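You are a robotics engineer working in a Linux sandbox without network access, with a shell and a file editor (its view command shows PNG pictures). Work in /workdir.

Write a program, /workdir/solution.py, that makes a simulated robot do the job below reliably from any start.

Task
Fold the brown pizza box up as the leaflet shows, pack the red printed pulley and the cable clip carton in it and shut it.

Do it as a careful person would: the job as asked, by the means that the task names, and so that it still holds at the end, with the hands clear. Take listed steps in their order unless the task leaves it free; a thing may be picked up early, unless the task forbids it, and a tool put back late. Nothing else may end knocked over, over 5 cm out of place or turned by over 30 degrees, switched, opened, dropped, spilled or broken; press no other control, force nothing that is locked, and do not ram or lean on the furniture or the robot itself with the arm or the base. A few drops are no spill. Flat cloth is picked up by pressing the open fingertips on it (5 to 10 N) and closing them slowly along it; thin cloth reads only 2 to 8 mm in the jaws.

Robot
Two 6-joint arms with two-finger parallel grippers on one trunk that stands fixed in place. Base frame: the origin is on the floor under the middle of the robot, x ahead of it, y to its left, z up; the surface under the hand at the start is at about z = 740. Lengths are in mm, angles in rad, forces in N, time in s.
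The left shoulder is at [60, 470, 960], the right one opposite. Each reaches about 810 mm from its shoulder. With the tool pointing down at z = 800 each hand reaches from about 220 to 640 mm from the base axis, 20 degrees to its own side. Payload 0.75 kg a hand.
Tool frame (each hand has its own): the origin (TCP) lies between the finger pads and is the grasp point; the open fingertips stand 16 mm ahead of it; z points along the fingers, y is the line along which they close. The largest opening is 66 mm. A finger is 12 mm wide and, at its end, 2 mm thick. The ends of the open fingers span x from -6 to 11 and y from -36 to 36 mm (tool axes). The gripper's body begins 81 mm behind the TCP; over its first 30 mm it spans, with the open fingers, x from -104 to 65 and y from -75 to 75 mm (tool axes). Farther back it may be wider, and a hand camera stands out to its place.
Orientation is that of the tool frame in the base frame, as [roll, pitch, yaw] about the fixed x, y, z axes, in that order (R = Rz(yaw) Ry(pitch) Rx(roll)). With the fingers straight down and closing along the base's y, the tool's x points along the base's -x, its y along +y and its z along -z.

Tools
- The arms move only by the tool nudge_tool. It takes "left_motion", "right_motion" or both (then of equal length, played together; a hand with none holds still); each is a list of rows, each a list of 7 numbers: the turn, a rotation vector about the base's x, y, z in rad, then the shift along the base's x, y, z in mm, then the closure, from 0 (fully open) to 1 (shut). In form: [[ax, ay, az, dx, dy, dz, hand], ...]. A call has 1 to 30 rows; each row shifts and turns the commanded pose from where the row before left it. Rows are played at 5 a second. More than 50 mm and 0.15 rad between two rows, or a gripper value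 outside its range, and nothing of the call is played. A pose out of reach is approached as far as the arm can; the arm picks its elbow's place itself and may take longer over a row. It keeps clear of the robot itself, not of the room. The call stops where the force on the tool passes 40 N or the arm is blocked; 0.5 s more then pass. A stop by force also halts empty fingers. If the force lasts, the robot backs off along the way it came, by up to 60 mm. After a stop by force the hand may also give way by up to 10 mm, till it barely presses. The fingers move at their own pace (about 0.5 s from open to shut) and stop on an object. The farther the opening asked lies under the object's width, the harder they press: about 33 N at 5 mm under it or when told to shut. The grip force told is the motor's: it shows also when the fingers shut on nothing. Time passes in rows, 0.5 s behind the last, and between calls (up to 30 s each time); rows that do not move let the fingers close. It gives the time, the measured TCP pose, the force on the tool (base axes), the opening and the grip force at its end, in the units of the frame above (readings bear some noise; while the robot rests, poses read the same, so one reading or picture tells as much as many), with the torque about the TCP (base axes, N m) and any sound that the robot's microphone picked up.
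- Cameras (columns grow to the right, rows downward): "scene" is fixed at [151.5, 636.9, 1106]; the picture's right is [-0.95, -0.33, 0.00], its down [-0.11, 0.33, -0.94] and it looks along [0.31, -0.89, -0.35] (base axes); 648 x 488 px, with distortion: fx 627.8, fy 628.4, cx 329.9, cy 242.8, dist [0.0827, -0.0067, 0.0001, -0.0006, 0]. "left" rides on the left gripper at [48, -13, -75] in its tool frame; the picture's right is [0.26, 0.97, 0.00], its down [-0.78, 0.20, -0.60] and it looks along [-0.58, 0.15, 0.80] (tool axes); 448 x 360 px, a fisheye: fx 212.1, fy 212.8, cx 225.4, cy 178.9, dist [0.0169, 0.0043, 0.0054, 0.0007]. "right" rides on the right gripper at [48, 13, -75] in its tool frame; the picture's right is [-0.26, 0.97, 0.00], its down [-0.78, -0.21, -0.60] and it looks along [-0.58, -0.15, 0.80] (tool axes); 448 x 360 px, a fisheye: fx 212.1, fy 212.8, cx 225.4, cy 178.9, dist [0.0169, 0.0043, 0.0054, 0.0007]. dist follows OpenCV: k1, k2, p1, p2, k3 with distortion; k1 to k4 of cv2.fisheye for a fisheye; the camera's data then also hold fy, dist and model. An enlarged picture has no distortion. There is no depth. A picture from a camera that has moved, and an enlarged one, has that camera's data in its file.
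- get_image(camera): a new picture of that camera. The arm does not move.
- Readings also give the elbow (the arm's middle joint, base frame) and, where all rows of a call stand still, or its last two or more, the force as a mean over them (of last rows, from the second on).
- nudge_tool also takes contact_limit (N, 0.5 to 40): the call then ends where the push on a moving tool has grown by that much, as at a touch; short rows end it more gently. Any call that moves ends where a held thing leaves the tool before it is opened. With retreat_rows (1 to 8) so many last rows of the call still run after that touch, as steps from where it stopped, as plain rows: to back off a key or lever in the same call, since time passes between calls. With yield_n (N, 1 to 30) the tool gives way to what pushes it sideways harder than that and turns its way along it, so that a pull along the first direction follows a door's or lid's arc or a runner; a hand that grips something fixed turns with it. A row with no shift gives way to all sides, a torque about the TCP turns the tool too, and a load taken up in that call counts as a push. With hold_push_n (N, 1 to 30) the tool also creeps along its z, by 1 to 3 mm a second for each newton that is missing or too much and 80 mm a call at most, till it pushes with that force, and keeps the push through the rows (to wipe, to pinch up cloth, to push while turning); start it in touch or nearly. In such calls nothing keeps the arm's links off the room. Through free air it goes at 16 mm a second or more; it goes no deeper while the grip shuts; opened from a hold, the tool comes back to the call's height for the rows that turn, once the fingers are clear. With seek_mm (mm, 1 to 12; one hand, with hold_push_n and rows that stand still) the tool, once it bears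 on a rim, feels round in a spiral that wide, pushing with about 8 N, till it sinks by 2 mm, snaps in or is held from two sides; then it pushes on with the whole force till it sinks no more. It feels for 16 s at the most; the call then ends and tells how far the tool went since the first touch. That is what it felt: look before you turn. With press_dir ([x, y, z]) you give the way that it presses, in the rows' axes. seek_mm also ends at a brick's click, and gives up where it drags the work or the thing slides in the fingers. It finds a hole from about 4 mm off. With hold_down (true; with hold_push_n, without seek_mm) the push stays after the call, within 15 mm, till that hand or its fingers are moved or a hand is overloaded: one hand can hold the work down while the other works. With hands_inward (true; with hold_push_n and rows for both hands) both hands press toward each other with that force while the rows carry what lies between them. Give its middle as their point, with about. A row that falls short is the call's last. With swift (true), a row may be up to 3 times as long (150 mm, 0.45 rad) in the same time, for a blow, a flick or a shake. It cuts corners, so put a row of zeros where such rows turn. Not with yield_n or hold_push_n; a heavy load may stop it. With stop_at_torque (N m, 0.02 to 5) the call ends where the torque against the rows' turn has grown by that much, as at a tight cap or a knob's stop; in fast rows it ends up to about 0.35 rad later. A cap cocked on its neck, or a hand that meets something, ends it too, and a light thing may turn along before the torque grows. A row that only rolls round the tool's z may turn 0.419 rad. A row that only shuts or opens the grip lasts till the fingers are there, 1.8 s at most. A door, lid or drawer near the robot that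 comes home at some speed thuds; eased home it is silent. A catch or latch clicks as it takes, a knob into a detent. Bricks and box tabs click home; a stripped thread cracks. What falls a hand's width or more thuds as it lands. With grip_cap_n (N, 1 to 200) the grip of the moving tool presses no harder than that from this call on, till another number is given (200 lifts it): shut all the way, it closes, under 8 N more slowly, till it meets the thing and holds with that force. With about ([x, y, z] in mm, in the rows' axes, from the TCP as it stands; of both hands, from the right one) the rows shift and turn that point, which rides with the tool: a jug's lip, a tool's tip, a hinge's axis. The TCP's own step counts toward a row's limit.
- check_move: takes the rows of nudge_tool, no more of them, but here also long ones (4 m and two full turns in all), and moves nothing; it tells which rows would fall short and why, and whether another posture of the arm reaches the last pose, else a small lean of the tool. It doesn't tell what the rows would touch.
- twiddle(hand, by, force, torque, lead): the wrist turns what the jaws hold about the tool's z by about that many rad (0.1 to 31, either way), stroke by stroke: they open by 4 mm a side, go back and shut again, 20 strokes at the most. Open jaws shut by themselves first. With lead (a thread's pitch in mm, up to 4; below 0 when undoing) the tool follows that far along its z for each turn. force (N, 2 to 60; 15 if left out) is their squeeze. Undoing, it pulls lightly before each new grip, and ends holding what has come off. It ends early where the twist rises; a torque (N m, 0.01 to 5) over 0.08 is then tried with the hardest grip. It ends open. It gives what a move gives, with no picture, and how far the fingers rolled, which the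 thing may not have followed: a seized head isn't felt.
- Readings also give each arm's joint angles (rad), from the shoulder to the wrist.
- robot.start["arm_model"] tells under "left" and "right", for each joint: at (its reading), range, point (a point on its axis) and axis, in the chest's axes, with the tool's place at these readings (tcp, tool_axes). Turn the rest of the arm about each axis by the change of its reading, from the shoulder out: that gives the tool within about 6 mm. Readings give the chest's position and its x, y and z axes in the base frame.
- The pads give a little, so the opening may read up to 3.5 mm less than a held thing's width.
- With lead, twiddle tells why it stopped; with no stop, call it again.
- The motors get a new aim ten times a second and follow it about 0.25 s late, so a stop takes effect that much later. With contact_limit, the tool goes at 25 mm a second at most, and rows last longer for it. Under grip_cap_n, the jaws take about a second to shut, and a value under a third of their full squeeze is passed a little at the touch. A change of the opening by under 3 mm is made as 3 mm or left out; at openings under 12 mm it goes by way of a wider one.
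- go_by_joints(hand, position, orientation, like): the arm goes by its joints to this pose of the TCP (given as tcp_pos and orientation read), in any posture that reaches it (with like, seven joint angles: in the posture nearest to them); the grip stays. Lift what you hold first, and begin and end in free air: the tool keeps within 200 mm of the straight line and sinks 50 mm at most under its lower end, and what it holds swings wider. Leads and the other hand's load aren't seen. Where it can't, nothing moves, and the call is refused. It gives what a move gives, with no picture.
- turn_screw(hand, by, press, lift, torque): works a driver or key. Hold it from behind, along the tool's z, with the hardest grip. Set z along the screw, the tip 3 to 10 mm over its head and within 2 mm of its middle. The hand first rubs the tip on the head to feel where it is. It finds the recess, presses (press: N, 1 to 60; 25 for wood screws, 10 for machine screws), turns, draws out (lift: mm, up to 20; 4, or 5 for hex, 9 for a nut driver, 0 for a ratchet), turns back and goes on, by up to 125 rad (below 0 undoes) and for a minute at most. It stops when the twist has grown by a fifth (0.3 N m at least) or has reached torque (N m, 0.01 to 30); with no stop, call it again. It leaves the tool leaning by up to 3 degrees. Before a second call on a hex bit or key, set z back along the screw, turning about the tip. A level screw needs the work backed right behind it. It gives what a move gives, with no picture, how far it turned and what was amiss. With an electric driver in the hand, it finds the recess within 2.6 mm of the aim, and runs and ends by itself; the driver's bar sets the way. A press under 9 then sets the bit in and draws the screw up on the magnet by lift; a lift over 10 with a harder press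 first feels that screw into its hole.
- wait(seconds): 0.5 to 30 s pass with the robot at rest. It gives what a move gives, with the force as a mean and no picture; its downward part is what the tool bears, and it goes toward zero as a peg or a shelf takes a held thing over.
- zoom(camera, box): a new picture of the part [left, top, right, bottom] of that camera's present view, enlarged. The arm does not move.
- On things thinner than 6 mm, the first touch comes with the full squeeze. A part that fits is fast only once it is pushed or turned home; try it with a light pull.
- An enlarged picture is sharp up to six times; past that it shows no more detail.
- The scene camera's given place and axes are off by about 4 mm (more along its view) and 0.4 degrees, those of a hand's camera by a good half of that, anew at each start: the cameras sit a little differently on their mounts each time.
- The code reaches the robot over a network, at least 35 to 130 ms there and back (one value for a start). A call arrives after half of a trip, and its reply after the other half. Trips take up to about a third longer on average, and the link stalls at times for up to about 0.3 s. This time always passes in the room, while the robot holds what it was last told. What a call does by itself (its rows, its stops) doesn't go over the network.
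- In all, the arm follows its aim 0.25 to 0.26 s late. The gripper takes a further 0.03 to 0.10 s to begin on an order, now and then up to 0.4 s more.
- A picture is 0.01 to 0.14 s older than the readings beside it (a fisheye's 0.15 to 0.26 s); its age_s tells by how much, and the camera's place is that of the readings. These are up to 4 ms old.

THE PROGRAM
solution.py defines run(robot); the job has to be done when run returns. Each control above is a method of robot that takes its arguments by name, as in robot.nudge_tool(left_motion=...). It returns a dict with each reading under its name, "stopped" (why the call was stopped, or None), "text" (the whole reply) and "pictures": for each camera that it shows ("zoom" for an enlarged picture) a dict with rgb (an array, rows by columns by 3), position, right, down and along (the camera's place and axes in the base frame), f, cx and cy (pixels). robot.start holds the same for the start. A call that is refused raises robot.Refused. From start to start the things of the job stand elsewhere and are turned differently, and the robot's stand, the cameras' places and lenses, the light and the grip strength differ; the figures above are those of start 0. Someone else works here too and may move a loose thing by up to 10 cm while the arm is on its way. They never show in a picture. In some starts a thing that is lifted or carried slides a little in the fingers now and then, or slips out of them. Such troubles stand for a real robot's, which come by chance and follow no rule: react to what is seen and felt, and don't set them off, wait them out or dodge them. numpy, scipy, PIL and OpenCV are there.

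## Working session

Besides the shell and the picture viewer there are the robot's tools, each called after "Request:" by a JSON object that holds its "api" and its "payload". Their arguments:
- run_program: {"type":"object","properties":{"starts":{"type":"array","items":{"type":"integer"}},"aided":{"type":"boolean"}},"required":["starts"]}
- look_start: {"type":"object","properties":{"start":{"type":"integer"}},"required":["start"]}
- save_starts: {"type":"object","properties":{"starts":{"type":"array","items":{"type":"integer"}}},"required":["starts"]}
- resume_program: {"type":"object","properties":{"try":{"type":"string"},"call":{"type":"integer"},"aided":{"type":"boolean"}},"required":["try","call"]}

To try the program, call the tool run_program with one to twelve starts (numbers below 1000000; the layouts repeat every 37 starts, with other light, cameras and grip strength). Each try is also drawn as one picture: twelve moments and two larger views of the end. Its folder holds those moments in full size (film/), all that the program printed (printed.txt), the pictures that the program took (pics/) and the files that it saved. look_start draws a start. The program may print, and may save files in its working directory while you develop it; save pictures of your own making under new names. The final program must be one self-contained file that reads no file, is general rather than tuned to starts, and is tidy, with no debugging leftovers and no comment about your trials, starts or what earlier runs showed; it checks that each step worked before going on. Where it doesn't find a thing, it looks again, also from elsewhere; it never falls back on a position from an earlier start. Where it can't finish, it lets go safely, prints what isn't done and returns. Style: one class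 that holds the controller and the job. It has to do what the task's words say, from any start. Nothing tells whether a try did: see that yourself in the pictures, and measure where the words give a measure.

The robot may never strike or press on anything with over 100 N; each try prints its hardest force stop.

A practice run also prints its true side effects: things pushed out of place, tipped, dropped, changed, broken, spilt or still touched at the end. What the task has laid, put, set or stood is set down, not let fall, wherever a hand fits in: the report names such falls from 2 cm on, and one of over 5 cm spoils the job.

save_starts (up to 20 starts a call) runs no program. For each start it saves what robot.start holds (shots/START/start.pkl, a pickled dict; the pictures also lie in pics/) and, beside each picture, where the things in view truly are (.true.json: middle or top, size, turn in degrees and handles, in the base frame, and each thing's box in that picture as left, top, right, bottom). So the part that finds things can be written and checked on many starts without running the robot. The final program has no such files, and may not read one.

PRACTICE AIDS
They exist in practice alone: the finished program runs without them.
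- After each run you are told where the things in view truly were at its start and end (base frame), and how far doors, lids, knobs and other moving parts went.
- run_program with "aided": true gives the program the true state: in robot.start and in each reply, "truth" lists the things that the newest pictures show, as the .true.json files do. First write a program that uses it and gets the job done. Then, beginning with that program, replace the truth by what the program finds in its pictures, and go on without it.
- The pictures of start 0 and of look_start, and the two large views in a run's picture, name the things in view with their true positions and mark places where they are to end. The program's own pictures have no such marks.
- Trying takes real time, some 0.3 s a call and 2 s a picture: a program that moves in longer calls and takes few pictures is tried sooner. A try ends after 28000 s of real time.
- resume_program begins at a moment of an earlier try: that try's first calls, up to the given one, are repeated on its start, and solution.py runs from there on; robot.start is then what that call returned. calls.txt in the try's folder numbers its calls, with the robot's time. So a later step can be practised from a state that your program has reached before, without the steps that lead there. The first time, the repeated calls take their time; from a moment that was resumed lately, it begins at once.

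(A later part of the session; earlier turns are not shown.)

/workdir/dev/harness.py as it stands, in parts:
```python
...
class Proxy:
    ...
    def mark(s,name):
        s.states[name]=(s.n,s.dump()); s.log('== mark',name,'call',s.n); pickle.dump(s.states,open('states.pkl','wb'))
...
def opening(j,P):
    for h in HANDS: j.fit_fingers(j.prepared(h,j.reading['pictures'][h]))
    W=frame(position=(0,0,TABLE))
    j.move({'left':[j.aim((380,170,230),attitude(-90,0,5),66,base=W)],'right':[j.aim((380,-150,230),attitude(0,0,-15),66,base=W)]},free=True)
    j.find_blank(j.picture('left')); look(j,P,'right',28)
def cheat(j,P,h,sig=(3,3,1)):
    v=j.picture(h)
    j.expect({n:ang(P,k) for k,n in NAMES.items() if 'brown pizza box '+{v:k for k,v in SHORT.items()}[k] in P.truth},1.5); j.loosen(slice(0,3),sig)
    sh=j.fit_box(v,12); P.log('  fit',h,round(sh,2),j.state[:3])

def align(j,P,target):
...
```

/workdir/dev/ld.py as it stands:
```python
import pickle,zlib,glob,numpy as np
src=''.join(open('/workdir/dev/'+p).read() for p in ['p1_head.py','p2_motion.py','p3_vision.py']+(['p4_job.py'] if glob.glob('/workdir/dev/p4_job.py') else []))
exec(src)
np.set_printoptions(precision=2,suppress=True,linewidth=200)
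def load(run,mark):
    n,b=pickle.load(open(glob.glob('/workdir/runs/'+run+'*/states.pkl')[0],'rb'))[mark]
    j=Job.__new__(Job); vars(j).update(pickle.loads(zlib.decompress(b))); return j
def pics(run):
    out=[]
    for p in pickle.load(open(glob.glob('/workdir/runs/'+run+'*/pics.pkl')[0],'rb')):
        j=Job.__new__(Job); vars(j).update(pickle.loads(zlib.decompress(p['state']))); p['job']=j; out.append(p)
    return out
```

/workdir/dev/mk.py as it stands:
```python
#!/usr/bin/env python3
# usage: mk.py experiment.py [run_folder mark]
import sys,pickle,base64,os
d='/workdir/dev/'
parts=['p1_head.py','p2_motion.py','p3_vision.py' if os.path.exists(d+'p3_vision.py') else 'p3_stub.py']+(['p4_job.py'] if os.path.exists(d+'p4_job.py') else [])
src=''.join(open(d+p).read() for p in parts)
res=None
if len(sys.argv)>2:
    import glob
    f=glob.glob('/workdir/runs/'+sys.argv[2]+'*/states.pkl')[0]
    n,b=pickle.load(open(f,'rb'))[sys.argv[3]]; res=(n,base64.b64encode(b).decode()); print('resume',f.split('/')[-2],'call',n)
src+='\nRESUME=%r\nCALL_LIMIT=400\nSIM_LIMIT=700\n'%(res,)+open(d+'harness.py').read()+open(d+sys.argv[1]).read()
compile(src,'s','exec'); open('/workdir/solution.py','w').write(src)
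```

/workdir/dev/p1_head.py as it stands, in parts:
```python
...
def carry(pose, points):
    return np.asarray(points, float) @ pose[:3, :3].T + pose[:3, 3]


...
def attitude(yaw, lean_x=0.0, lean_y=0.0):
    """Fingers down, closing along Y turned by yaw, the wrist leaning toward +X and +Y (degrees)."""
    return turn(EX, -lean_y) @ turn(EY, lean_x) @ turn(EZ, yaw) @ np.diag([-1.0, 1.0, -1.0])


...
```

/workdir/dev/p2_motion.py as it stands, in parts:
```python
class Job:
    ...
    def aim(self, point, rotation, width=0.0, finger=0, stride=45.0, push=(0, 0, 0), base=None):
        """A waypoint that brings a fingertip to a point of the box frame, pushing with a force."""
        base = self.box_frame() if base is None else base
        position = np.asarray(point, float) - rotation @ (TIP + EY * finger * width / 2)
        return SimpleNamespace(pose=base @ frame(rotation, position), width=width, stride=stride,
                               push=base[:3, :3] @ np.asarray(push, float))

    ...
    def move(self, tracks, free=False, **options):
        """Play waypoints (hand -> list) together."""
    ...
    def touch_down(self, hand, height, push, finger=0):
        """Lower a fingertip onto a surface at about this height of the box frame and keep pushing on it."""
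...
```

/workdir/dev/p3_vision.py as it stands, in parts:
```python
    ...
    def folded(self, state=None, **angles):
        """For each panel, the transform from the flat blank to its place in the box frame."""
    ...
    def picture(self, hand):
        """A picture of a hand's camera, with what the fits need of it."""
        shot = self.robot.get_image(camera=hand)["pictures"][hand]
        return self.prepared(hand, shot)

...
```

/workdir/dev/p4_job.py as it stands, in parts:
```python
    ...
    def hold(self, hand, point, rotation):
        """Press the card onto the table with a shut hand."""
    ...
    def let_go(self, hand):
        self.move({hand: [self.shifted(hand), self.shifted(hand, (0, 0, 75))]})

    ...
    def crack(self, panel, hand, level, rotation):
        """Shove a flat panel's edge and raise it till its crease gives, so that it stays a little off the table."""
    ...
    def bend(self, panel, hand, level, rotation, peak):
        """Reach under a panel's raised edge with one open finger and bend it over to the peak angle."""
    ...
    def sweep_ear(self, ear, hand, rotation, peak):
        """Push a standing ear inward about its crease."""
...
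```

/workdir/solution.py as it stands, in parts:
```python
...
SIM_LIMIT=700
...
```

```bash
cd /workdir/dev; cat col.py; cat > e13.py <<'EOF'
CALL_LIMIT=150; SIM_LIMIT=260
def experiment(j,P):
    j.let_go('right')
    B=attitude(-90,0,-25); YW=0
    j.move({'right':[j.aim((-88,YW,z),B,66) for z in (85,50)]},free=True)
    j.move({'right':[j.aim((-88,YW,22),B,66)]},free=True)
    j.move({'right':[j.aim((-86,YW,22),B,40),j.aim((-83,YW,22),B,20),j.aim((-81.5,YW,22),B,0),j.aim((-81.5,YW,22),B,0)]})
    j.move({'right':[j.aim((-81.5,YW,42),B,0,stride=8)]})
    R=attitude(0,0,33); X=-44
    hand='left'; finger=np.sign(R[1,1])
    def at(y,z,n=0,d=0,stride=45,w=44,R=R): return j.aim((X,y,z),R,w,finger,stride,(0,-n,-d))
    j.move({hand:[at(205,60),at(205,14)]},free=True)
    j.picture('left')
    P.mark('lifted')
    j.move({hand:[at(202,8)]},free=True)
    g=j.touch_down(hand,0,3,finger)
    j.move({hand:[at(186,g+1,2,0,4)]})
    j.move({'right':[j.aim((-81.5,YW,22),B,0,stride=5),j.aim((-81.5,YW,22),B,0,push=(0,0,-18)),j.aim((-81.5,YW,22),B,0,push=(0,0,-18))]})
    j.picture('left')
    P.mark('under')
    for a in (8,16,24,32,40,50,60,70,80,90):
        r=99-9*min(a/35,1)**2
        j.move({hand:[at(86.6+r*np.cos(np.radians(a+3)),g+r*np.sin(np.radians(a)),4*np.sin(np.radians(a+30)),-3*np.cos(np.radians(a)),4)]})
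    P.mark('front')
EOF
./mk.py e13.py 030_start10 held
```

```text
from ld import *
from scipy.spatial import cKDTree
def boxpts(lo,hi,s=6):
    g=np.stack(np.meshgrid(*[np.linspace(a,b,max(2,int((b-a)/s)+1)) for a,b in zip(lo,hi)],indexing='ij'),-1).reshape(-1,3)
    return g[((g==lo)|(g==hi)).any(1)]
def hand_parts(hand,w):
    f=[]
    for s in(-1,1):
        for b in np.arange(0,94,2.):
            x0=-1-.385*min(b,68); x1=9+.21*min(b,52)+(.6*(min(b,66)-52) if b>52 else 0); y0=w/2+.083*min(b,50); y1=w/2+1.2+.46*min(b,50)
            for x in np.linspace(x0,x1,5): f+=[(x,s*y0,16-b),(x,s*y1,16-b)]
            for x in (x0,x1): f+=[(x,s*(y0+y1)/2,16-b)]
    cy=-13 if hand=='left' else 13
    body=[(36*np.cos(a),36*np.sin(a),z) for a in np.arange(0,6.28,.2) for z in np.arange(-235,-100,6.)]
    return dict(finger=np.array(f),rail=boxpts((-32,-75,-102),(30,75,-77)),cam=boxpts((34,cy-14,-95),(65,cy+14,-66)),bracket=boxpts((-110,-25,-152),(-30,25,-103)),body=np.array(body))
def placed(j,hand,wp):
    q,J,miss=j.inverse(hand,wp.pose,wp.__dict__.get('q',seed(j,hand,wp.pose)))
    parts={k:carry(wp.pose,v) for k,v in hand_parts(hand,wp.width).items()}
    arm=j.arms[hand]; pose=np.eye(4); pts=[]
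    for axis,point,a in zip(arm.axes,arm.points,q-arm.home):
        pts.append(carry(pose,point)); R=spin(axis*a); pose=pose@frame(R,point-R@point)
    e,wr=pts[2],carry(wp.pose,(0,0,-200)); d=unit(wr-e); u=unit(np.cross(d,EZ)); v=np.cross(d,u)
    parts['forearm']=np.array([e+(wr-e)*t+38*(u*np.cos(a)+v*np.sin(a)) for t in np.linspace(0,1,40) for a in np.arange(0,6.28,.3)])
    return parts,q,miss
def seed(j,hand,pose):
    arm=j.arms[hand]; q=arm.home.copy(); start=j.forward(hand,q)[0]; way=twist_between(start,pose)
    for s in np.linspace(.1,1,10): q=j.inverse(hand,nudged(start,way*s),q)[0]
    return q
def gap(A,B):
    best=(1e9,)
    for ka,a in A.items():
        t=cKDTree(a)
        for kb,b in B.items():
            d=t.query(b)[0].min()
            if d<best[0]: best=(round(d),ka,kb)
    return best
def card(j,**ang):
    out={}
    for n,p in j.folded(**{k.replace('_',' '):v for k,v in ang.items()}).items():
        o=np.array(PANELS[n][3],np.float32); g=np.stack(np.meshgrid(np.arange(o[:,0].min(),o[:,0].max()+.1,3),np.arange(o[:,1].min(),o[:,1].max()+.1,3)),-1).reshape(-1,2)
        g=np.array([q for q in g if cv2.pointPolygonTest(o,(float(q[0]),float(q[1])),False)>=0]+list(np.concatenate([np.linspace(a,b,40) for a,b in zip(o,np.roll(o,-1,0))])))
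        out[n]=carry(j.box_frame()@p,np.c_[g,np.full(len(g),1.3)])
    return out
def fresh(x=395,y=40,th=0):
    class R: start=pickle.load(open('/workdir/shots/2/start.pkl','rb'))
    j=Job(R); j.state[:3]=x,y,th; return j
def report(j,L=None,R=None,tag='',**ang):
    P={};s=tag
    for h,wp in(('left',L),('right',R)):
        if wp is None: continue
        P[h],q,miss=placed(j,h,wp); lim=j.arms[h].limits
        reach=np.linalg.norm(carry(wp.pose,(0,0,-200))-(60,470*(1 if h=='left' else -1),960))
        low={k:v for k,v in P[h].items() if k!='finger'}
        s+=' | %s q%s%s reach %.0f minx %.0f z %.0f'%(h[0],q.round(1),' LIM' if ((q<lim[:,0])|(q>lim[:,1])).any() else '',reach,min(v[:,0].min() for v in low.values()),min(v[:,2].min() for v in low.values())-TABLE)+(' MISS%.0f'%miss if miss>1 else '')
        if ang: s+=' card%s'%(gap(low,card(j,**ang)),)
    if len(P)==2: s+=' | hands %s'%(gap(P['left'],P['right']),)
    print(s.replace("'",""))
resume 030_start10 call 109
```

Request:
{"api": "resume_program", "payload": {"try": "030_start10", "call": 109, "aided": true}}

```text
start 10: the program ran to its end; ended at 178 s after 23 calls; force stops 0; side effects: order box inner is still touched; order box right side is still touched; picture: runs/033_start10/film.png
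truly, at the start (base frame, mm): brown pizza box middle [323.0, -103.0, 741.0], turned 148.0 degrees; red printed pulley middle [548.0, 37.0, 748.0], turned 163.0 degrees; brown pizza box inside top [322.0, -105.0, 743.0], turned 148.0 degrees; cable clip carton middle [538.0, -215.0, 748.0], turned -80.0 degrees; brown pizza box right front ear middle [292.0, 48.0, 741.0], turned to -0.0 degrees (shut 90.0, open 0.0); brown pizza box inner wall middle [411.0, 38.0, 741.0], turned to -0.0 degrees (shut 90.0, open 0.0); brown pizza box wall top middle [396.0, 15.0, 741.0], turned to -0.0 degrees (shut 90.0, open 0.0); brown pizza box front wall middle [381.0, -9.0, 741.0], turned to -0.0 degrees (shut 90.0, open 0.0); brown pizza box left back ear middle [354.0, -253.0, 741.0], turned to 0.0 degrees (shut 90.0, open 0.0); brown pizza box left side middle [413.0, -159.0, 741.0], turned to -0.0 degrees (shut 90.0, open 0.0); brown pizza box back wall middle [264.0, -198.0, 741.0], turned to -0.0 degrees (shut 90.0, open 0.0); brown pizza box right side middle [233.0, -47.0, 741.0], turned to 0.0 degrees (shut 90.0, open 0.0); brown pizza box left front ear middle [472.0, -64.0, 741.0], turned to -0.0 degrees (shut 90.0, open 0.0); brown pizza box left lid wing middle [288.0, -341.0, 741.0], turned to 0.0 degrees (shut 90.0, open 0.0); brown pizza box lid middle [208.0, -288.0, 741.0], turned to -0.0 degrees (shut 90.0, open 0.0); red scrap tray middle [455.0, 295.0, 754.0], turned -90.0 degrees
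truly, at the end (base frame, mm): brown pizza box middle [394.0, 1.0, 741.0], turned 170.0 degrees; red printed pulley middle [548.0, 37.0, 748.0], turned 163.0 degrees; brown pizza box inside top [393.0, 0.0, 743.0], turned 170.0 degrees; cable clip carton middle [538.0, -215.0, 748.0], turned -80.0 degrees; brown pizza box right side middle [313.0, 16.0, 766.0], turned to 89.3 degrees (shut 90.0, open 0.0); brown pizza box inner wall middle [407.0, 75.0, 819.0], turned to 9.1 degrees (shut 90.0, open 0.0); brown pizza box wall top middle [409.0, 85.0, 794.0], turned to 14.6 degrees (shut 90.0, open 0.0); brown pizza box right back ear middle [324.0, -77.0, 766.0], turned to 76.1 degrees (shut 90.0, open 0.0); brown pizza box right front ear middle [357.0, 92.0, 766.0], turned to 90.1 degrees (shut 90.0, open 0.0); brown pizza box front wall middle [409.0, 86.0, 766.0], turned to 90.6 degrees (shut 90.0, open 0.0); brown pizza box back wall middle [374.0, -108.0, 742.0], turned to 0.2 degrees (shut 90.0, open 0.0); brown pizza box left front ear middle [474.0, 68.0, 777.0], turned to 96.0 degrees (shut 90.0, open 0.0); brown pizza box left back ear middle [446.0, -101.0, 776.0], turned to 73.0 degrees (shut 90.0, open 0.0); brown pizza box left side middle [485.0, -15.0, 763.0], turned to 61.6 degrees (shut 90.0, open 0.0); brown pizza box right lid wing middle [260.0, -199.0, 742.0], turned to 0.3 degrees (shut 90.0, open 0.0); brown pizza box lid middle [355.0, -213.0, 742.0], turned to -0.2 degrees (shut 90.0, open 0.0)
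truly, parts that move: brown pizza box right front ear turns from 90 (shut) to 0 (open) degrees: -0 at the start, -0 to 90.1 on the way, 90.1 at the end; brown pizza box inner wall turns from 90 (shut) to 0 (open) degrees: -0 at the start, -0 to 13.6 on the way, 9.1 at the end; brown pizza box wall top turns from 90 (shut) to 0 (open) degrees: -0 at the start, -0 to 17.3 on the way, 14.6 at the end; brown pizza box front wall turns from 90 (shut) to 0 (open) degrees: -0 at the start, -0 to 90.6 on the way, 90.6 at the end; brown pizza box left back ear turns from 90 (shut) to 0 (open) degrees: 0 at the start, 0 to 73.1 on the way, 73 at the end; brown pizza box left side turns from 90 (shut) to 0 (open) degrees: -0 at the start, -0 to 61.7 on the way, 61.6 at the end; brown pizza box back wall turns from 90 (shut) to 0 (open) degrees: -0 at the start, -0.5 to 0.2 on the way, 0.2 at the end; brown pizza box right side turns from 90 (shut) to 0 (open) degrees: 0 at the start, 0 to 89.9 on the way, 89.3 at the end
```

```bash
cd /workdir; W=230 ./lk 033 . | cut -c1-230
```

```text
033_start10
#110 150s R tip[1.7 13.5 81] lag[-0.3 2.6 -1.7] F[0.5 0.1 -2.8] w0 box[391 0 741] -10 nS=60.4 fS=61.7 nFE=72.9 fFE=72.6 nBE=76.2 fBE=73.1
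#111 151s R tip[-89.5 0.2 51.2] lag[-1.3 0.2 1.2] F[0.2 2 2.1] w66 box[391 0 741] -10 nS=60.4 fS=61.7 nFE=72.9 fFE=72.6 nBE=76.2 fBE=73.1
#112 152s R tip[-88 -1 22.2] lag[-0.1 -1 0.3] F[0.3 0.9 2.9] w66 box[391 0 741] -10 nS=60.4 fS=61.7 nFE=72.9 fFE=72.6 nBE=76.2 fBE=73.1
#113 154s R tip[-80.6 0.5 23.6] lag[0.8 0.5 1.5] F[-2.3 -4.1 3.1] w2 box[390 2 742] -10 nS=89.3 fS=61.7 nFE=72.8 fFE=72.6 nBE=76.1 fBE=73.0
#114 155s R tip[-80.1 -1.6 37.2] lag[1.5 -1.5 -4.7] F[-0.6 0.4 -3.7] w2 box[390 0 749] -10 t4 nS=85.4 fS=61.7 nFE=72.8 fFE=72.6 nBE=76.1 fBE=73.0 FW=0.5 BW=-0.5
#115 156s L tip[-44.5 187.2 29.4] lag[-0.5 0.6 3.4] F[-1.9 -0.1 1.8] w44 box[390 0 749] -10 t5 nS=85.4 fS=61.7 nFE=72.8 fFE=72.6 nBE=76.1 fBE=73.0 FW=0.5
#116 pic left box[390 0 749] -10 t5 nS=85.4 fS=61.7 nFE=72.8 fFE=72.6 nBE=76.1 fBE=73.0 FW=0.5
== mark lifted call 116
#117 157s L tip[-43.6 184.4 20.7] lag[0.3 1 0.7] F[-3.1 0.8 1.9] w44 box[390 0 750] -10 t5 nS=85.3 fS=61.7 nFE=72.8 fFE=72.6 nBE=76.1 fBE=73.0 FW=0.5
#118 158s L tip[-43.8 183.2 13.2] lag[0.1 -0.3 1.1] F[-6.4 5.9 12.9] w44 box[390 0 750] -10 t5 nS=85.2 fS=61.7 nFE=72.8 fFE=72.6 nBE=76.1 fBE=73.0 FW=0.5
#119 160s L tip[-43.9 183.3 13.2] lag[-0 0.1 0] F[-2.2 2.2 8.1] w44 box[391 1 750] -10 t5 nS=85.1 fS=61.7 nFE=72.8 fFE=72.6 nBE=76.1 fBE=73.0 FW=0.5
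#120 161s L tip[-43.3 169 13.5] lag[0.6 1.4 -0.8] F[-3.2 4.4 4] w44 box[391 0 750] -10 t5 nS=84.9 fS=61.7 nFE=72.8 fFE=72.6 nBE=76.1 fBE=73.0 FW=1.6 WT=0.6
#121 163s R tip[-76.2 -0.2 23.4] lag[5.2 -0.2 1.3] F[-1.5 -9.8 29.5] w2 box[393 1 741] -10 nS=89.9 fS=61.7 nFE=72.8 fFE=72.6 nBE=76.1 fBE=73.0 FW=6.0 WT=2.9 IW=2.4
#122 pic left box[393 1 741] -10 nS=89.9 fS=61.7 nFE=72.8 fFE=72.6 nBE=76.1 fBE=73.0 FW=6.0 WT=2.9 IW=2.4
== mark under call 122
#123 164s L tip[-43.3 163.8 27.1] lag[0.6 -1.1 0.1] F[0.1 4 -3.6] w44 box[393 1 741] -10 nS=89.5 fS=61.7 nFE=72.9 fFE=72.6 nBE=76.1 fBE=73.0 FW=9.2 WT=7.8 IW=6.9
#124 166s L tip[-43.8 158.7 39.8] lag[0.2 -1.2 -0.3] F[0.5 3.1 -5] w44 box[393 1 741] -10 nS=88.5 fS=61.7 nFE=73.4 fFE=72.6 nBE=76.1 fBE=73.0 FW=13.4 WT=11.2 IW=9.8
#125 167s L tip[-43.4 151.3 50.7] lag[0.6 -1.3 -1.2] F[-0.6 3.6 -4.2] w45 box[393 1 741] -10 nS=87.9 fS=61.7 nFE=73.9 fFE=72.6 nBE=76.1 fBE=73.0 FW=15.9 WT=16.5 IW=13.6
#126 169s L tip[-43 141.5 61.7] lag[0.9 -1.5 -0.2] F[-0.7 3.9 -4.4] w44 box[394 1 741] -10 nS=85.9 fS=61.7 nFE=75.4 fFE=72.6 nBE=76.1 fBE=73.0 FW=25.0 WT=17.3 IW=13.3
#127 170s L tip[-43.3 129.6 71.6] lag[0.5 -4.2 0.4] F[0.3 3.5 -4.1] w44 box[394 1 741] -10 nS=88.8 fS=61.7 nFE=85.0 fFE=72.6 nBE=76.1 fBE=73.0 FW=40.6 WT=12.2 IW=7.2
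#128 172s L tip[-44.8 116 82.5] lag[-0.9 -6.3 0.2] F[1.4 0.4 -4.5] w44 box[394 1 742] -10 nS=89.1 fS=61.7 nFE=86.9 fFE=72.6 nBE=76.1 fBE=73.0 FW=54.0 WT=10.8 IW=6.0
#129 173s L tip[-46.1 102.2 89.7] lag[-2.1 -6.8 -1.6] F[1 1.9 -4.3] w44 box[394 1 742] -10 nS=89.3 fS=61.7 nFE=87.9 fFE=76.1 nBE=76.1 fBE=73.0 FW=65.2 WT=10.5 IW=5.8
#130 175s L tip[-47.3 87.1 96.7] lag[-3.2 -7.3 -1.2] F[-3.9 4 0.9] w44 box[394 1 741] -10 nS=89.3 fS=61.6 nFE=88.7 fFE=82.5 nBE=76.1 fBE=73.0 FW=76.6 WT=9.9 IW=5.4
#131 176s L tip[-48.2 72.2 100.6] lag[-4.2 -6.9 -1.4] F[-3.4 4.5 0.3] w44 box[394 1 741] -10 nS=89.3 fS=61.6 nFE=89.4 fFE=88.8 nBE=76.1 fBE=73.0 FW=86.8 WT=9.6 IW=5.1
#132 178s L tip[-46.5 59.8 100.9] lag[-2.5 -3.7 -2.5] F[-4 5.6 1.9] w44 box[394 1 741] -10 nS=89.3 fS=61.6 nFE=90.1 fFE=95.9 nBE=76.1 fBE=73.0 FW=90.6 WT=14.6 IW=9.1
== mark front call 132
07:10:07
```

```bash
cd /workdir/dev; cat > e14.py <<'EOF'
CALL_LIMIT=150; SIM_LIMIT=260
def experiment(j,P):
    hand='left'
    def on(X,fw,wt,iw,R,w,side,force,rho=178,off=0,stride=45):
        pose=j.folded(front=fw,rim=wt,inner=iw)['inner']
        return j.aim(carry(pose,(X,rho,-off)),R,w,side*np.sign(R[1,1]),stride,force*pose[:3,2])
    R=attitude(0,0,33)
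    for wt,iw,f in ((25,10,7),(40,10,6),(55,8,5),(70,8,4),(85,8,4),(97,10,5)):
        j.move({hand:[on(-44,90,wt,iw,R,24,1,f,stride=4)]})
    P.mark('rim')
    j.move({hand:[on(-44,90,70,0,R,24,1,0),on(-44,80,50,0,R,24,1,0),on(-44,60,40,0,R,24,1,0),on(-44,45,35,0,R,24,1,0),j.aim((-44,150,110),R,24,1)]})
    j.move({hand:[j.aim((0,150,110),attitude(0,0,20),60,-1)]},free=True)
    j.picture('left')
    P.mark('rimrest')
EOF
./mk.py e14.py 033_start10 front
```

```text
resume 033_start10 call 132
```

Request:
{"api": "resume_program", "payload": {"try": "033_start10", "call": 132, "aided": true}}

```text
start 10: the program ran to its end; ended at 188 s after 9 calls; force stops 0; side effects: order box right side is still touched; picture: runs/034_start10/film.png
truly, at the start (base frame, mm): brown pizza box middle [323.0, -103.0, 741.0], turned 148.0 degrees; red printed pulley middle [548.0, 37.0, 748.0], turned 163.0 degrees; brown pizza box inside top [322.0, -105.0, 743.0], turned 148.0 degrees; cable clip carton middle [538.0, -215.0, 748.0], turned -80.0 degrees; brown pizza box right front ear middle [292.0, 48.0, 741.0], turned to -0.0 degrees (shut 90.0, open 0.0); brown pizza box inner wall middle [411.0, 38.0, 741.0], turned to -0.0 degrees (shut 90.0, open 0.0); brown pizza box wall top middle [396.0, 15.0, 741.0], turned to -0.0 degrees (shut 90.0, open 0.0); brown pizza box front wall middle [381.0, -9.0, 741.0], turned to -0.0 degrees (shut 90.0, open 0.0); brown pizza box left back ear middle [354.0, -253.0, 741.0], turned to 0.0 degrees (shut 90.0, open 0.0); brown pizza box left side middle [413.0, -159.0, 741.0], turned to -0.0 degrees (shut 90.0, open 0.0); brown pizza box back wall middle [264.0, -198.0, 741.0], turned to -0.0 degrees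 (shut 90.0, open 0.0); brown pizza box right side middle [233.0, -47.0, 741.0], turned to 0.0 degrees (shut 90.0, open 0.0); brown pizza box left front ear middle [472.0, -64.0, 741.0], turned to -0.0 degrees (shut 90.0, open 0.0); brown pizza box left lid wing middle [288.0, -341.0, 741.0], turned to 0.0 degrees (shut 90.0, open 0.0); brown pizza box lid middle [208.0, -288.0, 741.0], turned to -0.0 degrees (shut 90.0, open 0.0); red scrap tray middle [455.0, 295.0, 754.0], turned -90.0 degrees
truly, at the end (base frame, mm): brown pizza box middle [394.0, 1.0, 741.0], turned 170.0 degrees; red printed pulley middle [548.0, 37.0, 748.0], turned 163.0 degrees; brown pizza box inside top [394.0, 0.0, 743.0], turned 170.0 degrees; cable clip carton middle [538.0, -215.0, 748.0], turned -80.0 degrees; brown pizza box right side middle [314.0, 16.0, 766.0], turned to 89.4 degrees (shut 90.0, open 0.0); brown pizza box inner wall middle [414.0, 114.0, 811.0], turned to 1.4 degrees (shut 90.0, open 0.0); brown pizza box right back ear middle [324.0, -77.0, 766.0], turned to 76.1 degrees (shut 90.0, open 0.0); brown pizza box wall top middle [415.0, 116.0, 783.0], turned to 42.0 degrees (shut 90.0, open 0.0); brown pizza box right front ear middle [357.0, 94.0, 766.0], turned to 86.8 degrees (shut 90.0, open 0.0); brown pizza box front wall middle [412.0, 102.0, 761.0], turned to 51.5 degrees (shut 90.0, open 0.0); brown pizza box back wall middle [374.0, -108.0, 742.0], turned to 0.2 degrees (shut 90.0, open 0.0); brown pizza box left front ear middle [473.0, 78.0, 775.0], turned to 78.2 degrees (shut 90.0, open 0.0); red scrap tray middle [455.0, 295.0, 754.0], turned -90.0 degrees; brown pizza box left back ear middle [443.0, -100.0, 774.0], turned to 73.0 degrees (shut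 90.0, open 0.0); brown pizza box left side middle [483.0, -15.0, 765.0], turned to 68.6 degrees (shut 90.0, open 0.0); brown pizza box right lid wing middle [260.0, -198.0, 742.0], turned to 0.3 degrees (shut 90.0, open 0.0)
truly, parts that move: brown pizza box right front ear turns from 90 (shut) to 0 (open) degrees: -0 at the start, -0 to 110.2 on the way, 86.8 at the end; brown pizza box inner wall turns from 90 (shut) to 0 (open) degrees: -0 at the start, -0 to 13.6 on the way, 1.4 at the end; brown pizza box wall top turns from 90 (shut) to 0 (open) degrees: -0 at the start, -0 to 80.5 on the way, 42 at the end; brown pizza box front wall turns from 90 (shut) to 0 (open) degrees: -0 at the start, -0 to 91.4 on the way, 51.5 at the end; brown pizza box left back ear turns from 90 (shut) to 0 (open) degrees: 0 at the start, 0 to 73.1 on the way, 73 at the end; brown pizza box left side turns from 90 (shut) to 0 (open) degrees: -0 at the start, -0 to 91.6 on the way, 68.6 at the end; brown pizza box back wall turns from 90 (shut) to 0 (open) degrees: -0 at the start, -0.5 to 0.2 on the way, 0.2 at the end; brown pizza box right side turns from 90 (shut) to 0 (open) degrees: 0 at the start, 0 to 89.9 on the way, 89.4 at the end
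```

```bash
cd /workdir; W=230 ./lk 034 . | cut -c1-230; ls runs/034_start10/pics | tail -3
```

```text
034_start10
#133 179s L tip[-46.9 46.9 89.1] lag[-3 -7.4 -3.8] F[-2.6 5.9 3.1] w24 box[394 1 741] -10 nS=89.3 fS=62.6 nFE=90.2 fFE=107.4 nBE=76.1 fBE=73.0 FW=90.6 WT=38.5 IW=13.3
#134 180s L tip[-46.9 41.4 80.9] lag[-3 -4.4 -5] F[-2 4.9 5.6] w24 box[394 1 741] -10 nS=89.4 fS=65.9 nFE=90.1 fFE=114.9 nBE=76.1 fBE=73.0 FW=90.6 WT=50.4 IW=13.3
#135 181s L tip[-46.6 37.7 72.9] lag[-2.6 -2.2 -5.1] F[-3.6 4.9 6.6] w24 box[394 1 741] -10 nS=89.4 fS=72.1 nFE=90.2 fFE=123.5 nBE=76.1 fBE=73.0 FW=90.6 WT=61.6 IW=13.3
#136 182s L tip[-45.9 34.6 65.3] lag[-1.9 -1 -2.6] F[-6.8 6.8 9.6] w24 box[394 1 741] -10 nS=89.1 fS=80.0 nFE=109.7 fFE=133.2 nBE=76.1 fBE=73.0 FW=91.4 WT=70.6 IW=13.3
#137 184s L tip[-44.4 32.1 57.7] lag[-0.4 -2 0.8] F[-7.1 7.7 14.1] w24 box[394 1 741] -10 nS=89.1 fS=91.6 nFE=110.2 fFE=141.2 nBE=76.1 fBE=73.0 FW=91.4 WT=80.4 IW=12.9
#138 185s L tip[-43.1 31.6 56.9] lag[0.8 -3.5 9.9] F[-8.9 10.1 29.6] w23 box[394 1 741] -10 nS=89.1 fS=91.6 nFE=110.1 fFE=141.2 nBE=76.1 fBE=73.0 FW=91.4 WT=80.5 IW=13.0
== mark rim call 138
#139 186s L tip[-43.5 137.3 114.6] lag[0.3 -2.6 -1.9] F[3.2 -1.9 -1.6] w24 box[394 1 741] -10 nS=89.4 fS=68.6 nFE=86.8 fFE=78.2 nBE=76.1 fBE=73.0 FW=51.5 WT=42.0 IW=1.5
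#140 188s L tip[0.3 176.7 97.7] lag[0.2 -1.4 -2] F[-4.4 1.6 -0.6] w60 box[394 1 741] -10 nS=89.4 fS=68.6 nFE=86.8 fFE=78.2 nBE=76.1 fBE=73.0 FW=51.5 WT=42.0 IW=1.4
#141 pic left box[394 1 741] -10 nS=89.4 fS=68.6 nFE=86.8 fFE=78.2 nBE=76.1 fBE=73.0 FW=51.5 WT=42.0 IW=1.4
== mark rimrest call 141
07:14:18
173_left.json
173_left.png
```

```bash
cd /workdir; ls runs/034_start10 runs/034_start10/film runs/034_start10/pics | head -60; tail -12 runs/034_start10/calls.txt | cut -c1-150
```

```text
runs/034_start10:
calls.txt
film
film.png
log.txt
pics
pics.pkl
printed.txt
raw.pkl
solution.py
states.pkl

runs/034_start10/film:
00_147s.png
01_147s.png
02_156s.png
03_156s.png
04_166s.png
05_166s.png
06_175s.png
07_175s.png
08_185s.png
09_185s.png
10_188s.png
11_188s.png

runs/034_start10/pics:
173_left.json
173_left.png
130 174.7 s nudge_tool
131 176.1 s nudge_tool
132 177.5 s nudge_tool
133 178.9 s nudge_tool
134 180.1 s nudge_tool
135 181.3 s nudge_tool
136 182.5 s nudge_tool
137 183.7 s nudge_tool
138 184.9 s nudge_tool
139 186.5 s nudge_tool
140 187.6 s nudge_tool
141 187.7 s get_image
```

View /workdir/runs/034_start10/film/08_185s.png

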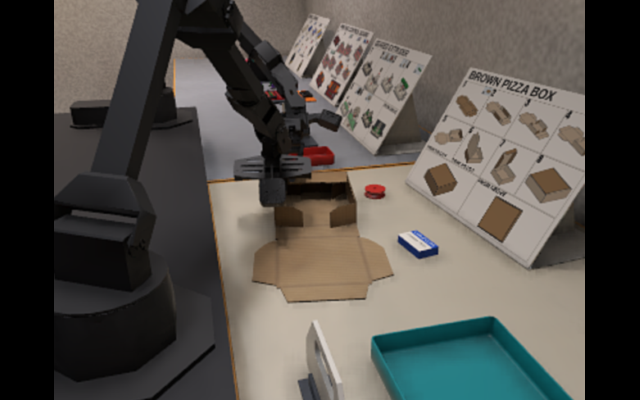

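View /workdir/runs/034_start10/film.png

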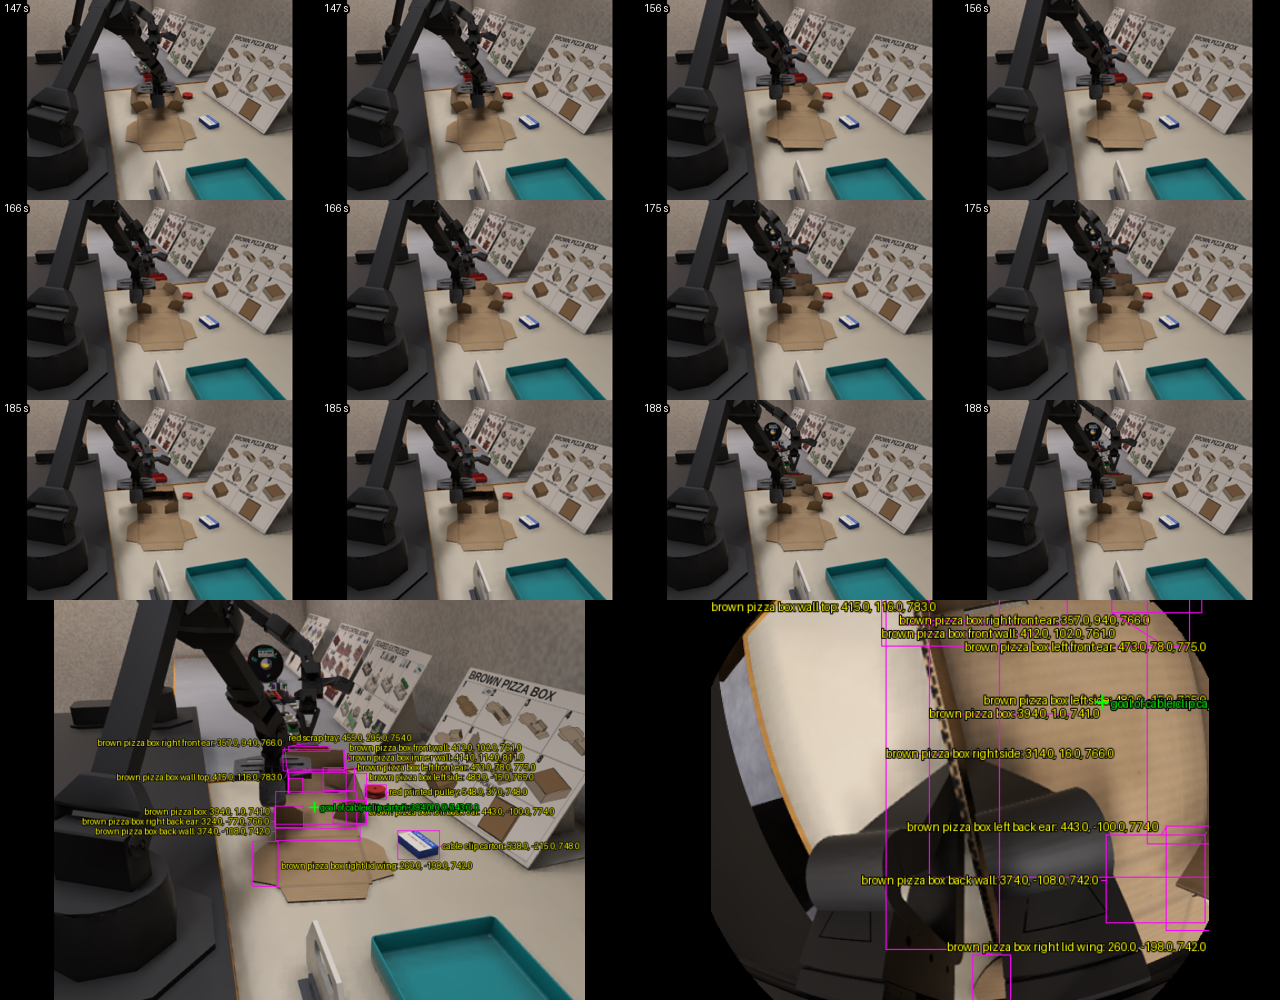

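```bash
cd /workdir/dev
cat > e15.py <<'EOF'
CALL_LIMIT=200; SIM_LIMIT=360
def experiment(j,P):
    opening(j,P)
    align(j,P,(390,-5,-9))
    P.mark('aligned')
    B=attitude(-90,0,-37)
    for name,sg,R in (('far wall',1,attitude(-82,8,28)),('near wall',-1,attitude(-98,-8,15))):
        j.hold('right',(-15*sg,46),B)
        j.crack(name,'left',52,R)
        cheat(j,P,'left')
        j.bend(name,'left',52,R,162)
        if sg>0: j.let_go('right')
    j.move({'left':[j.aim((0,70,130),attitude(-90,0,15),66)]},free=True)
    cheat(j,P,'left')
    P.mark('walls')
    for ear in ('near front ear','far front ear'):
        j.sweep_ear(ear,'left',attitude(-90,0,22),145)
    j.let_go('right')
    j.move({'left':[j.aim((0,70,130),attitude(-90,0,15),66)],'right':[j.aim((0,-120,110),attitude(-90,0,-25),66)]},free=True)
    cheat(j,P,'left')
    P.mark('ears')
    j.hold('left',(0,10),attitude(-90,0,30))
    cheat(j,P,'right')
    for ear in ('near back ear','far back ear'):
        j.sweep_ear(ear,'right',attitude(-90,0,-25),145)
    j.let_go('left')
    j.move({'left':[j.aim((0,130,130),attitude(0,0,15),66)],'right':[j.aim((0,-40,110),attitude(-90,0,-30),66)]},free=True)
    cheat(j,P,'left'); cheat(j,P,'right')
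    P.mark('ears4')
EOF
./mk.py e15.py
```

```text
(no output)
```

Request:
{"api": "run_program", "payload": {"starts": [10,9], "aided": true}}

```text
start 10: the program ran to its end; ended at 36 s after 26 calls; force stops 0; side effects: order box is still touched; picture: runs/035_start10/film.png
truly, at the start (base frame, mm): brown pizza box middle [323.0, -103.0, 741.0], turned 148.0 degrees; red printed pulley middle [548.0, 37.0, 748.0], turned 163.0 degrees; brown pizza box inside top [322.0, -105.0, 743.0], turned 148.0 degrees; cable clip carton middle [538.0, -215.0, 748.0], turned -80.0 degrees; brown pizza box right front ear middle [292.0, 48.0, 741.0], turned to -0.0 degrees (shut 90.0, open 0.0); brown pizza box inner wall middle [411.0, 38.0, 741.0], turned to -0.0 degrees (shut 90.0, open 0.0); brown pizza box wall top middle [396.0, 15.0, 741.0], turned to -0.0 degrees (shut 90.0, open 0.0); brown pizza box front wall middle [381.0, -9.0, 741.0], turned to -0.0 degrees (shut 90.0, open 0.0); brown pizza box left back ear middle [354.0, -253.0, 741.0], turned to 0.0 degrees (shut 90.0, open 0.0); brown pizza box left side middle [413.0, -159.0, 741.0], turned to -0.0 degrees (shut 90.0, open 0.0); brown pizza box back wall middle [264.0, -198.0, 741.0], turned to -0.0 degrees (shut 90.0, open 0.0); brown pizza box right side middle [233.0, -47.0, 741.0], turned to 0.0 degrees (shut 90.0, open 0.0); brown pizza box left front ear middle [472.0, -64.0, 741.0], turned to -0.0 degrees (shut 90.0, open 0.0); brown pizza box left lid wing middle [288.0, -341.0, 741.0], turned to 0.0 degrees (shut 90.0, open 0.0); brown pizza box lid middle [208.0, -288.0, 741.0], turned to -0.0 degrees (shut 90.0, open 0.0); red scrap tray middle [455.0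, 295.0, 754.0], turned -90.0 degrees
truly, at the end (base frame, mm): brown pizza box middle [388.0, -2.0, 741.0], turned 167.0 degrees; red printed pulley middle [560.0, 41.0, 748.0], turned 155.0 degrees; brown pizza box inside top [388.0, -3.0, 743.0], turned 167.0 degrees; cable clip carton middle [538.0, -215.0, 748.0], turned -80.0 degrees; brown pizza box front wall middle [414.0, 107.0, 741.0], turned to 0.0 degrees (shut 90.0, open 0.0); brown pizza box right side middle [285.0, 22.0, 742.0], turned to 0.4 degrees (shut 90.0, open 0.0); brown pizza box wall top middle [420.0, 134.0, 742.0], turned to 0.5 degrees (shut 90.0, open 0.0); brown pizza box right front ear middle [311.0, 132.0, 742.0], turned to 0.1 degrees (shut 90.0, open 0.0); brown pizza box left side middle [492.0, -26.0, 742.0], turned to 0.1 degrees (shut 90.0, open 0.0); brown pizza box inner wall middle [427.0, 160.0, 742.0], turned to 0.0 degrees (shut 90.0, open 0.0); brown pizza box back wall middle [363.0, -110.0, 741.0], turned to 0.0 degrees (shut 90.0, open 0.0); brown pizza box left front ear middle [517.0, 83.0, 742.0], turned to 0.0 degrees (shut 90.0, open 0.0); brown pizza box right back ear middle [260.0, -85.0, 742.0], turned to 0.3 degrees (shut 90.0, open 0.0); brown pizza box left back ear middle [466.0, -134.0, 742.0], turned to 0.1 degrees (shut 90.0, open 0.0); brown pizza box lid middle [339.0, -213.0, 742.0], turned to -0.0 degrees (shut 90.0, open 0.0); red scrap tray middle [455.0, 295.0, 754.0], turned -90.0 degrees
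truly, parts that move: brown pizza box right front ear turns from 90 (shut) to 0 (open) degrees: -0 at the start, -0 to 0.1 on the way, 0.1 at the end; brown pizza box inner wall turns from 90 (shut) to 0 (open) degrees: -0 at the start, -0 to -0 on the way, 0 at the end; brown pizza box wall top turns from 90 (shut) to 0 (open) degrees: -0 at the start, -0 to 0.5 on the way, 0.5 at the end; brown pizza box front wall turns from 90 (shut) to 0 (open) degrees: -0 at the start, -0 to -0 on the way, 0 at the end; brown pizza box left back ear turns from 90 (shut) to 0 (open) degrees: 0 at the start, 0 to 0.1 on the way, 0.1 at the end; brown pizza box left side turns from 90 (shut) to 0 (open) degrees: -0 at the start, -0 to 0.1 on the way, 0.1 at the end; brown pizza box back wall turns from 90 (shut) to 0 (open) degrees: -0 at the start, -0.1 to -0 on the way, 0 at the end; brown pizza box right side turns from 90 (shut) to 0 (open) degrees: 0 at the start, 0 to 0.4 on the way, 0.4 at the end
EXC Trouble("the left hand can't reach [511.  22. 837.]")

start 9: the program ran to its end; ended at 24 s after 17 calls; force stops 0; side effects: order box is still touched; picture: runs/035_start9/film.png
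truly, at the start (base frame, mm): brown pizza box middle [393.0, 12.0, 741.0], turned 178.0 degrees; red printed pulley middle [570.0, -9.0, 748.0], turned 13.0 degrees; brown pizza box inside top [393.0, 11.0, 743.0], turned 178.0 degrees; cable clip carton middle [612.0, -105.0, 748.0], turned 76.0 degrees; brown pizza box right front ear middle [291.0, 128.0, 741.0], turned to -0.0 degrees (shut 90.0, open 0.0); brown pizza box front wall middle [396.0, 123.0, 741.0], turned to -0.0 degrees (shut 90.0, open 0.0); brown pizza box wall top middle [397.0, 151.0, 741.0], turned to -0.0 degrees (shut 90.0, open 0.0); brown pizza box right side middle [287.0, 16.0, 741.0], turned to 0.0 degrees (shut 90.0, open 0.0); brown pizza box inner wall middle [398.0, 179.0, 741.0], turned to 0.0 degrees (shut 90.0, open 0.0); brown pizza box left front ear middle [502.0, 121.0, 741.0], turned to -0.0 degrees (shut 90.0, open 0.0); brown pizza box left side middle [499.0, 9.0, 741.0], turned to 0.0 degrees (shut 90.0, open 0.0); brown pizza box right back ear middle [283.0, -95.0, 741.0], turned to 0.0 degrees (shut 90.0, open 0.0); brown pizza box back wall middle [389.0, -99.0, 741.0], turned to -0.0 degrees (shut 90.0, open 0.0); brown pizza box right lid wing middle [290.0, -205.0, 741.0], turned to 0.0 degrees (shut 90.0, open 0.0); brown pizza box lid middle [386.0, -205.0, 741.0], turned to 0.0 degrees (shut 90.0, open 0.0); red scrap tray middle [455.0, 295.0, 754.0], turned -90.0 degrees
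truly, at the end (base frame, mm): brown pizza box middle [389.0, -10.0, 741.0], turned 174.0 degrees; red printed pulley middle [570.0, -9.0, 748.0], turned 13.0 degrees; brown pizza box inside top [389.0, -12.0, 743.0], turned 174.0 degrees; cable clip carton middle [612.0, -105.0, 748.0], turned 76.0 degrees; brown pizza box front wall middle [401.0, 100.0, 741.0], turned to 0.0 degrees (shut 90.0, open 0.0); brown pizza box wall top middle [404.0, 128.0, 742.0], turned to 0.3 degrees (shut 90.0, open 0.0); brown pizza box right side middle [283.0, 2.0, 742.0], turned to 0.1 degrees (shut 90.0, open 0.0); brown pizza box left side middle [494.0, -22.0, 742.0], turned to 0.1 degrees (shut 90.0, open 0.0); brown pizza box right front ear middle [296.0, 114.0, 742.0], turned to 0.0 degrees (shut 90.0, open 0.0); brown pizza box inner wall middle [408.0, 155.0, 742.0], turned to -0.0 degrees (shut 90.0, open 0.0); brown pizza box left front ear middle [507.0, 90.0, 742.0], turned to 0.3 degrees (shut 90.0, open 0.0); brown pizza box back wall middle [376.0, -121.0, 741.0], turned to 0.0 degrees (shut 90.0, open 0.0); brown pizza box right back ear middle [271.0, -108.0, 742.0], turned to 0.0 degrees (shut 90.0, open 0.0); brown pizza box left back ear middle [482.0, -132.0, 742.0], turned to 0.0 degrees (shut 90.0, open 0.0); brown pizza box lid middle [364.0, -226.0, 742.0], turned to -0.0 degrees (shut 90.0, open 0.0); red scrap tray middle [455.0, 295.0, 754.0], turned -90.0 degrees
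truly, parts that move: brown pizza box right front ear turns from 90 (shut) to 0 (open) degrees: -0 at the start, -0 to -0 on the way, 0 at the end; brown pizza box front wall turns from 90 (shut) to 0 (open) degrees: -0 at the start, -0 to -0 on the way, 0 at the end; brown pizza box wall top turns from 90 (shut) to 0 (open) degrees: -0 at the start, -0 to 0.3 on the way, 0.3 at the end; brown pizza box right side turns from 90 (shut) to 0 (open) degrees: 0 at the start, 0 to 0.1 on the way, 0.1 at the end; brown pizza box inner wall turns from 90 (shut) to 0 (open) degrees: 0 at the start, 0 to 0 on the way, -0 at the end; brown pizza box left front ear turns from 90 (shut) to 0 (open) degrees: -0 at the start, -0 to 0.3 on the way, 0.3 at the end; brown pizza box left side turns from 90 (shut) to 0 (open) degrees: 0 at the start, 0 to 0.1 on the way, 0.1 at the end; brown pizza box right back ear turns from 90 (shut) to 0 (open) degrees: 0 at the start, 0 to 0 on the way, 0 at the end
EXC Trouble("the left hand can't reach [512.  35. 806.]")
```

```bash
cd /workdir; W=200 ./lk 035 
```

```text
035_start10
#2 pic left box[323 -103 741] -32 
#3 pic right box[323 -103 741] -32 
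#11 pic left box[388 -7 742] -15 WT=0.5
#12 pic right box[388 -7 742] -15 WT=0.5
#20 pic left box[387 -5 742] -13 WT=0.5
#21 pic right box[387 -5 742] -13 WT=0.5
== mark aligned call 21
 raise Trouble(f"the {hand} hand can't reach {pose[:3, 3].round()}")
<run_path>.Trouble: the left hand can't reach [511 22 837.]
035_start9
#2 pic left box[393 12 741] -2 
#3 pic right box[393 12 741] -2 
#11 pic left box[389 -10 742] -6 
#12 pic right box[389 -10 742] -6 
== mark aligned call 12
 raise Trouble(f"the {hand} hand can't reach {pose[:3, 3].round()}")
<run_path>.Trouble: the left hand can't reach [512 35 806.]
07:18:17
```

```bash
cd /workdir/dev; sed -i '/opening(j,P)/d; /align(j,P/d; /aligned/d' e15.py; ./mk.py e15.py 029_start10 aligned
```

```text
resume 029_start10 call 21
```

Request:
{"api": "resume_program", "payload": {"try": "029_start10", "call": 21, "aided": true}}

```text
start 10: the program ran to its end; ended at 75 s after 36 calls; force stops 1, the hardest at 40 N; side effects: order box is still touched; picture: runs/036_start10/film.png
truly, at the start (base frame, mm): brown pizza box middle [323.0, -103.0, 741.0], turned 148.0 degrees; red printed pulley middle [548.0, 37.0, 748.0], turned 163.0 degrees; brown pizza box inside top [322.0, -105.0, 743.0], turned 148.0 degrees; cable clip carton middle [538.0, -215.0, 748.0], turned -80.0 degrees; brown pizza box right front ear middle [292.0, 48.0, 741.0], turned to -0.0 degrees (shut 90.0, open 0.0); brown pizza box inner wall middle [411.0, 38.0, 741.0], turned to -0.0 degrees (shut 90.0, open 0.0); brown pizza box wall top middle [396.0, 15.0, 741.0], turned to -0.0 degrees (shut 90.0, open 0.0); brown pizza box front wall middle [381.0, -9.0, 741.0], turned to -0.0 degrees (shut 90.0, open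 0.0); brown pizza box left back ear middle [354.0, -253.0, 741.0], turned to 0.0 degrees (shut 90.0, open 0.0); brown pizza box left side middle [413.0, -159.0, 741.0], turned to -0.0 degrees (shut 90.0, open 0.0); brown pizza box back wall middle [264.0, -198.0, 741.0], turned to -0.0 degrees (shut 90.0, open 0.0); brown pizza box right side middle [233.0, -47.0, 741.0], turned to 0.0 degrees (shut 90.0, open 0.0); brown pizza box left front ear middle [472.0, -64.0, 741.0], turned to -0.0 degrees (shut 90.0, open 0.0); brown pizza box left lid wing middle [288.0, -341.0, 741.0], turned to 0.0 degrees (shut 90.0, open 0.0); brown pizza box lid middle [208.0, -288.0, 741.0], turned to -0.0 degrees (shut 90.0, open 0.0); red scrap tray middle [455.0, 295.0, 754.0], turned -90.0 degrees
truly, at the end (base frame, mm): brown pizza box middle [390.0, 60.0, 741.0], turned 169.0 degrees; red printed pulley middle [548.0, 37.0, 748.0], turned 163.0 degrees; brown pizza box inside top [390.0, 58.0, 743.0], turned 169.0 degrees; cable clip carton middle [538.0, -215.0, 748.0], turned -80.0 degrees; brown pizza box right side middle [286.0, 80.0, 742.0], turned to 0.5 degrees (shut 90.0, open 0.0); brown pizza box right front ear middle [308.0, 191.0, 742.0], turned to 0.1 degrees (shut 90.0, open 0.0); brown pizza box front wall middle [412.0, 169.0, 742.0], turned to 0.7 degrees (shut 90.0, open 0.0); brown pizza box left side middle [478.0, 42.0, 765.0], turned to 70.7 degrees (shut 90.0, open 0.0); brown pizza box wall top middle [417.0, 196.0, 742.0], turned to 0.4 degrees (shut 90.0, open 0.0); brown pizza box left front ear middle [501.0, 152.0, 764.0], turned to -1.0 degrees (shut 90.0, open 0.0); brown pizza box inner wall middle [423.0, 223.0, 743.0], turned to 0.0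 degrees (shut 90.0, open 0.0); brown pizza box back wall middle [368.0, -49.0, 741.0], turned to 0.0 degrees (shut 90.0, open 0.0); brown pizza box right back ear middle [265.0, -28.0, 742.0], turned to 0.6 degrees (shut 90.0, open 0.0); brown pizza box left back ear middle [457.0, -66.0, 764.0], turned to -1.0 degrees (shut 90.0, open 0.0); red scrap tray middle [455.0, 295.0, 754.0], turned -90.0 degrees; brown pizza box lid middle [348.0, -153.0, 741.0], turned to -0.0 degrees (shut 90.0, open 0.0)
truly, parts that move: brown pizza box right front ear turns from 90 (shut) to 0 (open) degrees: -0 at the start, -0 to 0.1 on the way, 0.1 at the end; brown pizza box inner wall turns from 90 (shut) to 0 (open) degrees: -0 at the start, -0 to -0 on the way, 0 at the end; brown pizza box wall top turns from 90 (shut) to 0 (open) degrees: -0 at the start, -0 to 0.5 on the way, 0.4 at the end; brown pizza box front wall turns from 90 (shut) to 0 (open) degrees: -0 at the start, -0 to 0.7 on the way, 0.7 at the end; brown pizza box left back ear turns from 90 (shut) to 0 (open) degrees: 0 at the start, -10 to 0.2 on the way, -1 at the end; brown pizza box left side turns from 90 (shut) to 0 (open) degrees: -0 at the start, -0 to 140.6 on the way, 70.7 at the end; brown pizza box back wall turns from 90 (shut) to 0 (open) degrees: -0 at the start, -0.1 to -0 on the way, 0 at the end; brown pizza box right side turns from 90 (shut) to 0 (open) degrees: 0 at the start, 0 to 0.5 on the way, 0.5 at the end
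EXC Trouble('stopped in row 4 (right hand): the force on the tool passed its limit at 40 N (the readings are from after the stop); the commanded pose is now the measured one')
```

```bash
cd /workdir; W=200 ./lk 036 
```

```text
036_start10
#28 pic left box[385 57 741] -9 nBE=0.5 WT=0.5
#37 pic left box[385 56 741] -9 fS=9.0 nBE=0.5
#52 pic left box[386 59 741] -9 fS=71.1 fFE=-1.0 nBE=0.5 fBE=-1.0
#57 75s L tip[-96.5 53.5 8.7] lag[-0.1 4.6 -12.8] F[0.1 -0.8 1.2] w66 box[390 60 741] -11 nS=0.5 fS=70.7 fFE=-1.0 nBE=0.6 fBE=-1.0 FW=0.7 !! stopped in row 4 (right hand): the force on the tool passed
 raise Trouble(self.reading["stopped"] or "a hand fell short of its way")
<run_path>.Trouble: stopped in row 4 (right hand): the force on the tool passed its limit at 40 N (the readings are from after the stop); the commanded pose is now the measured one
07:21:03
```

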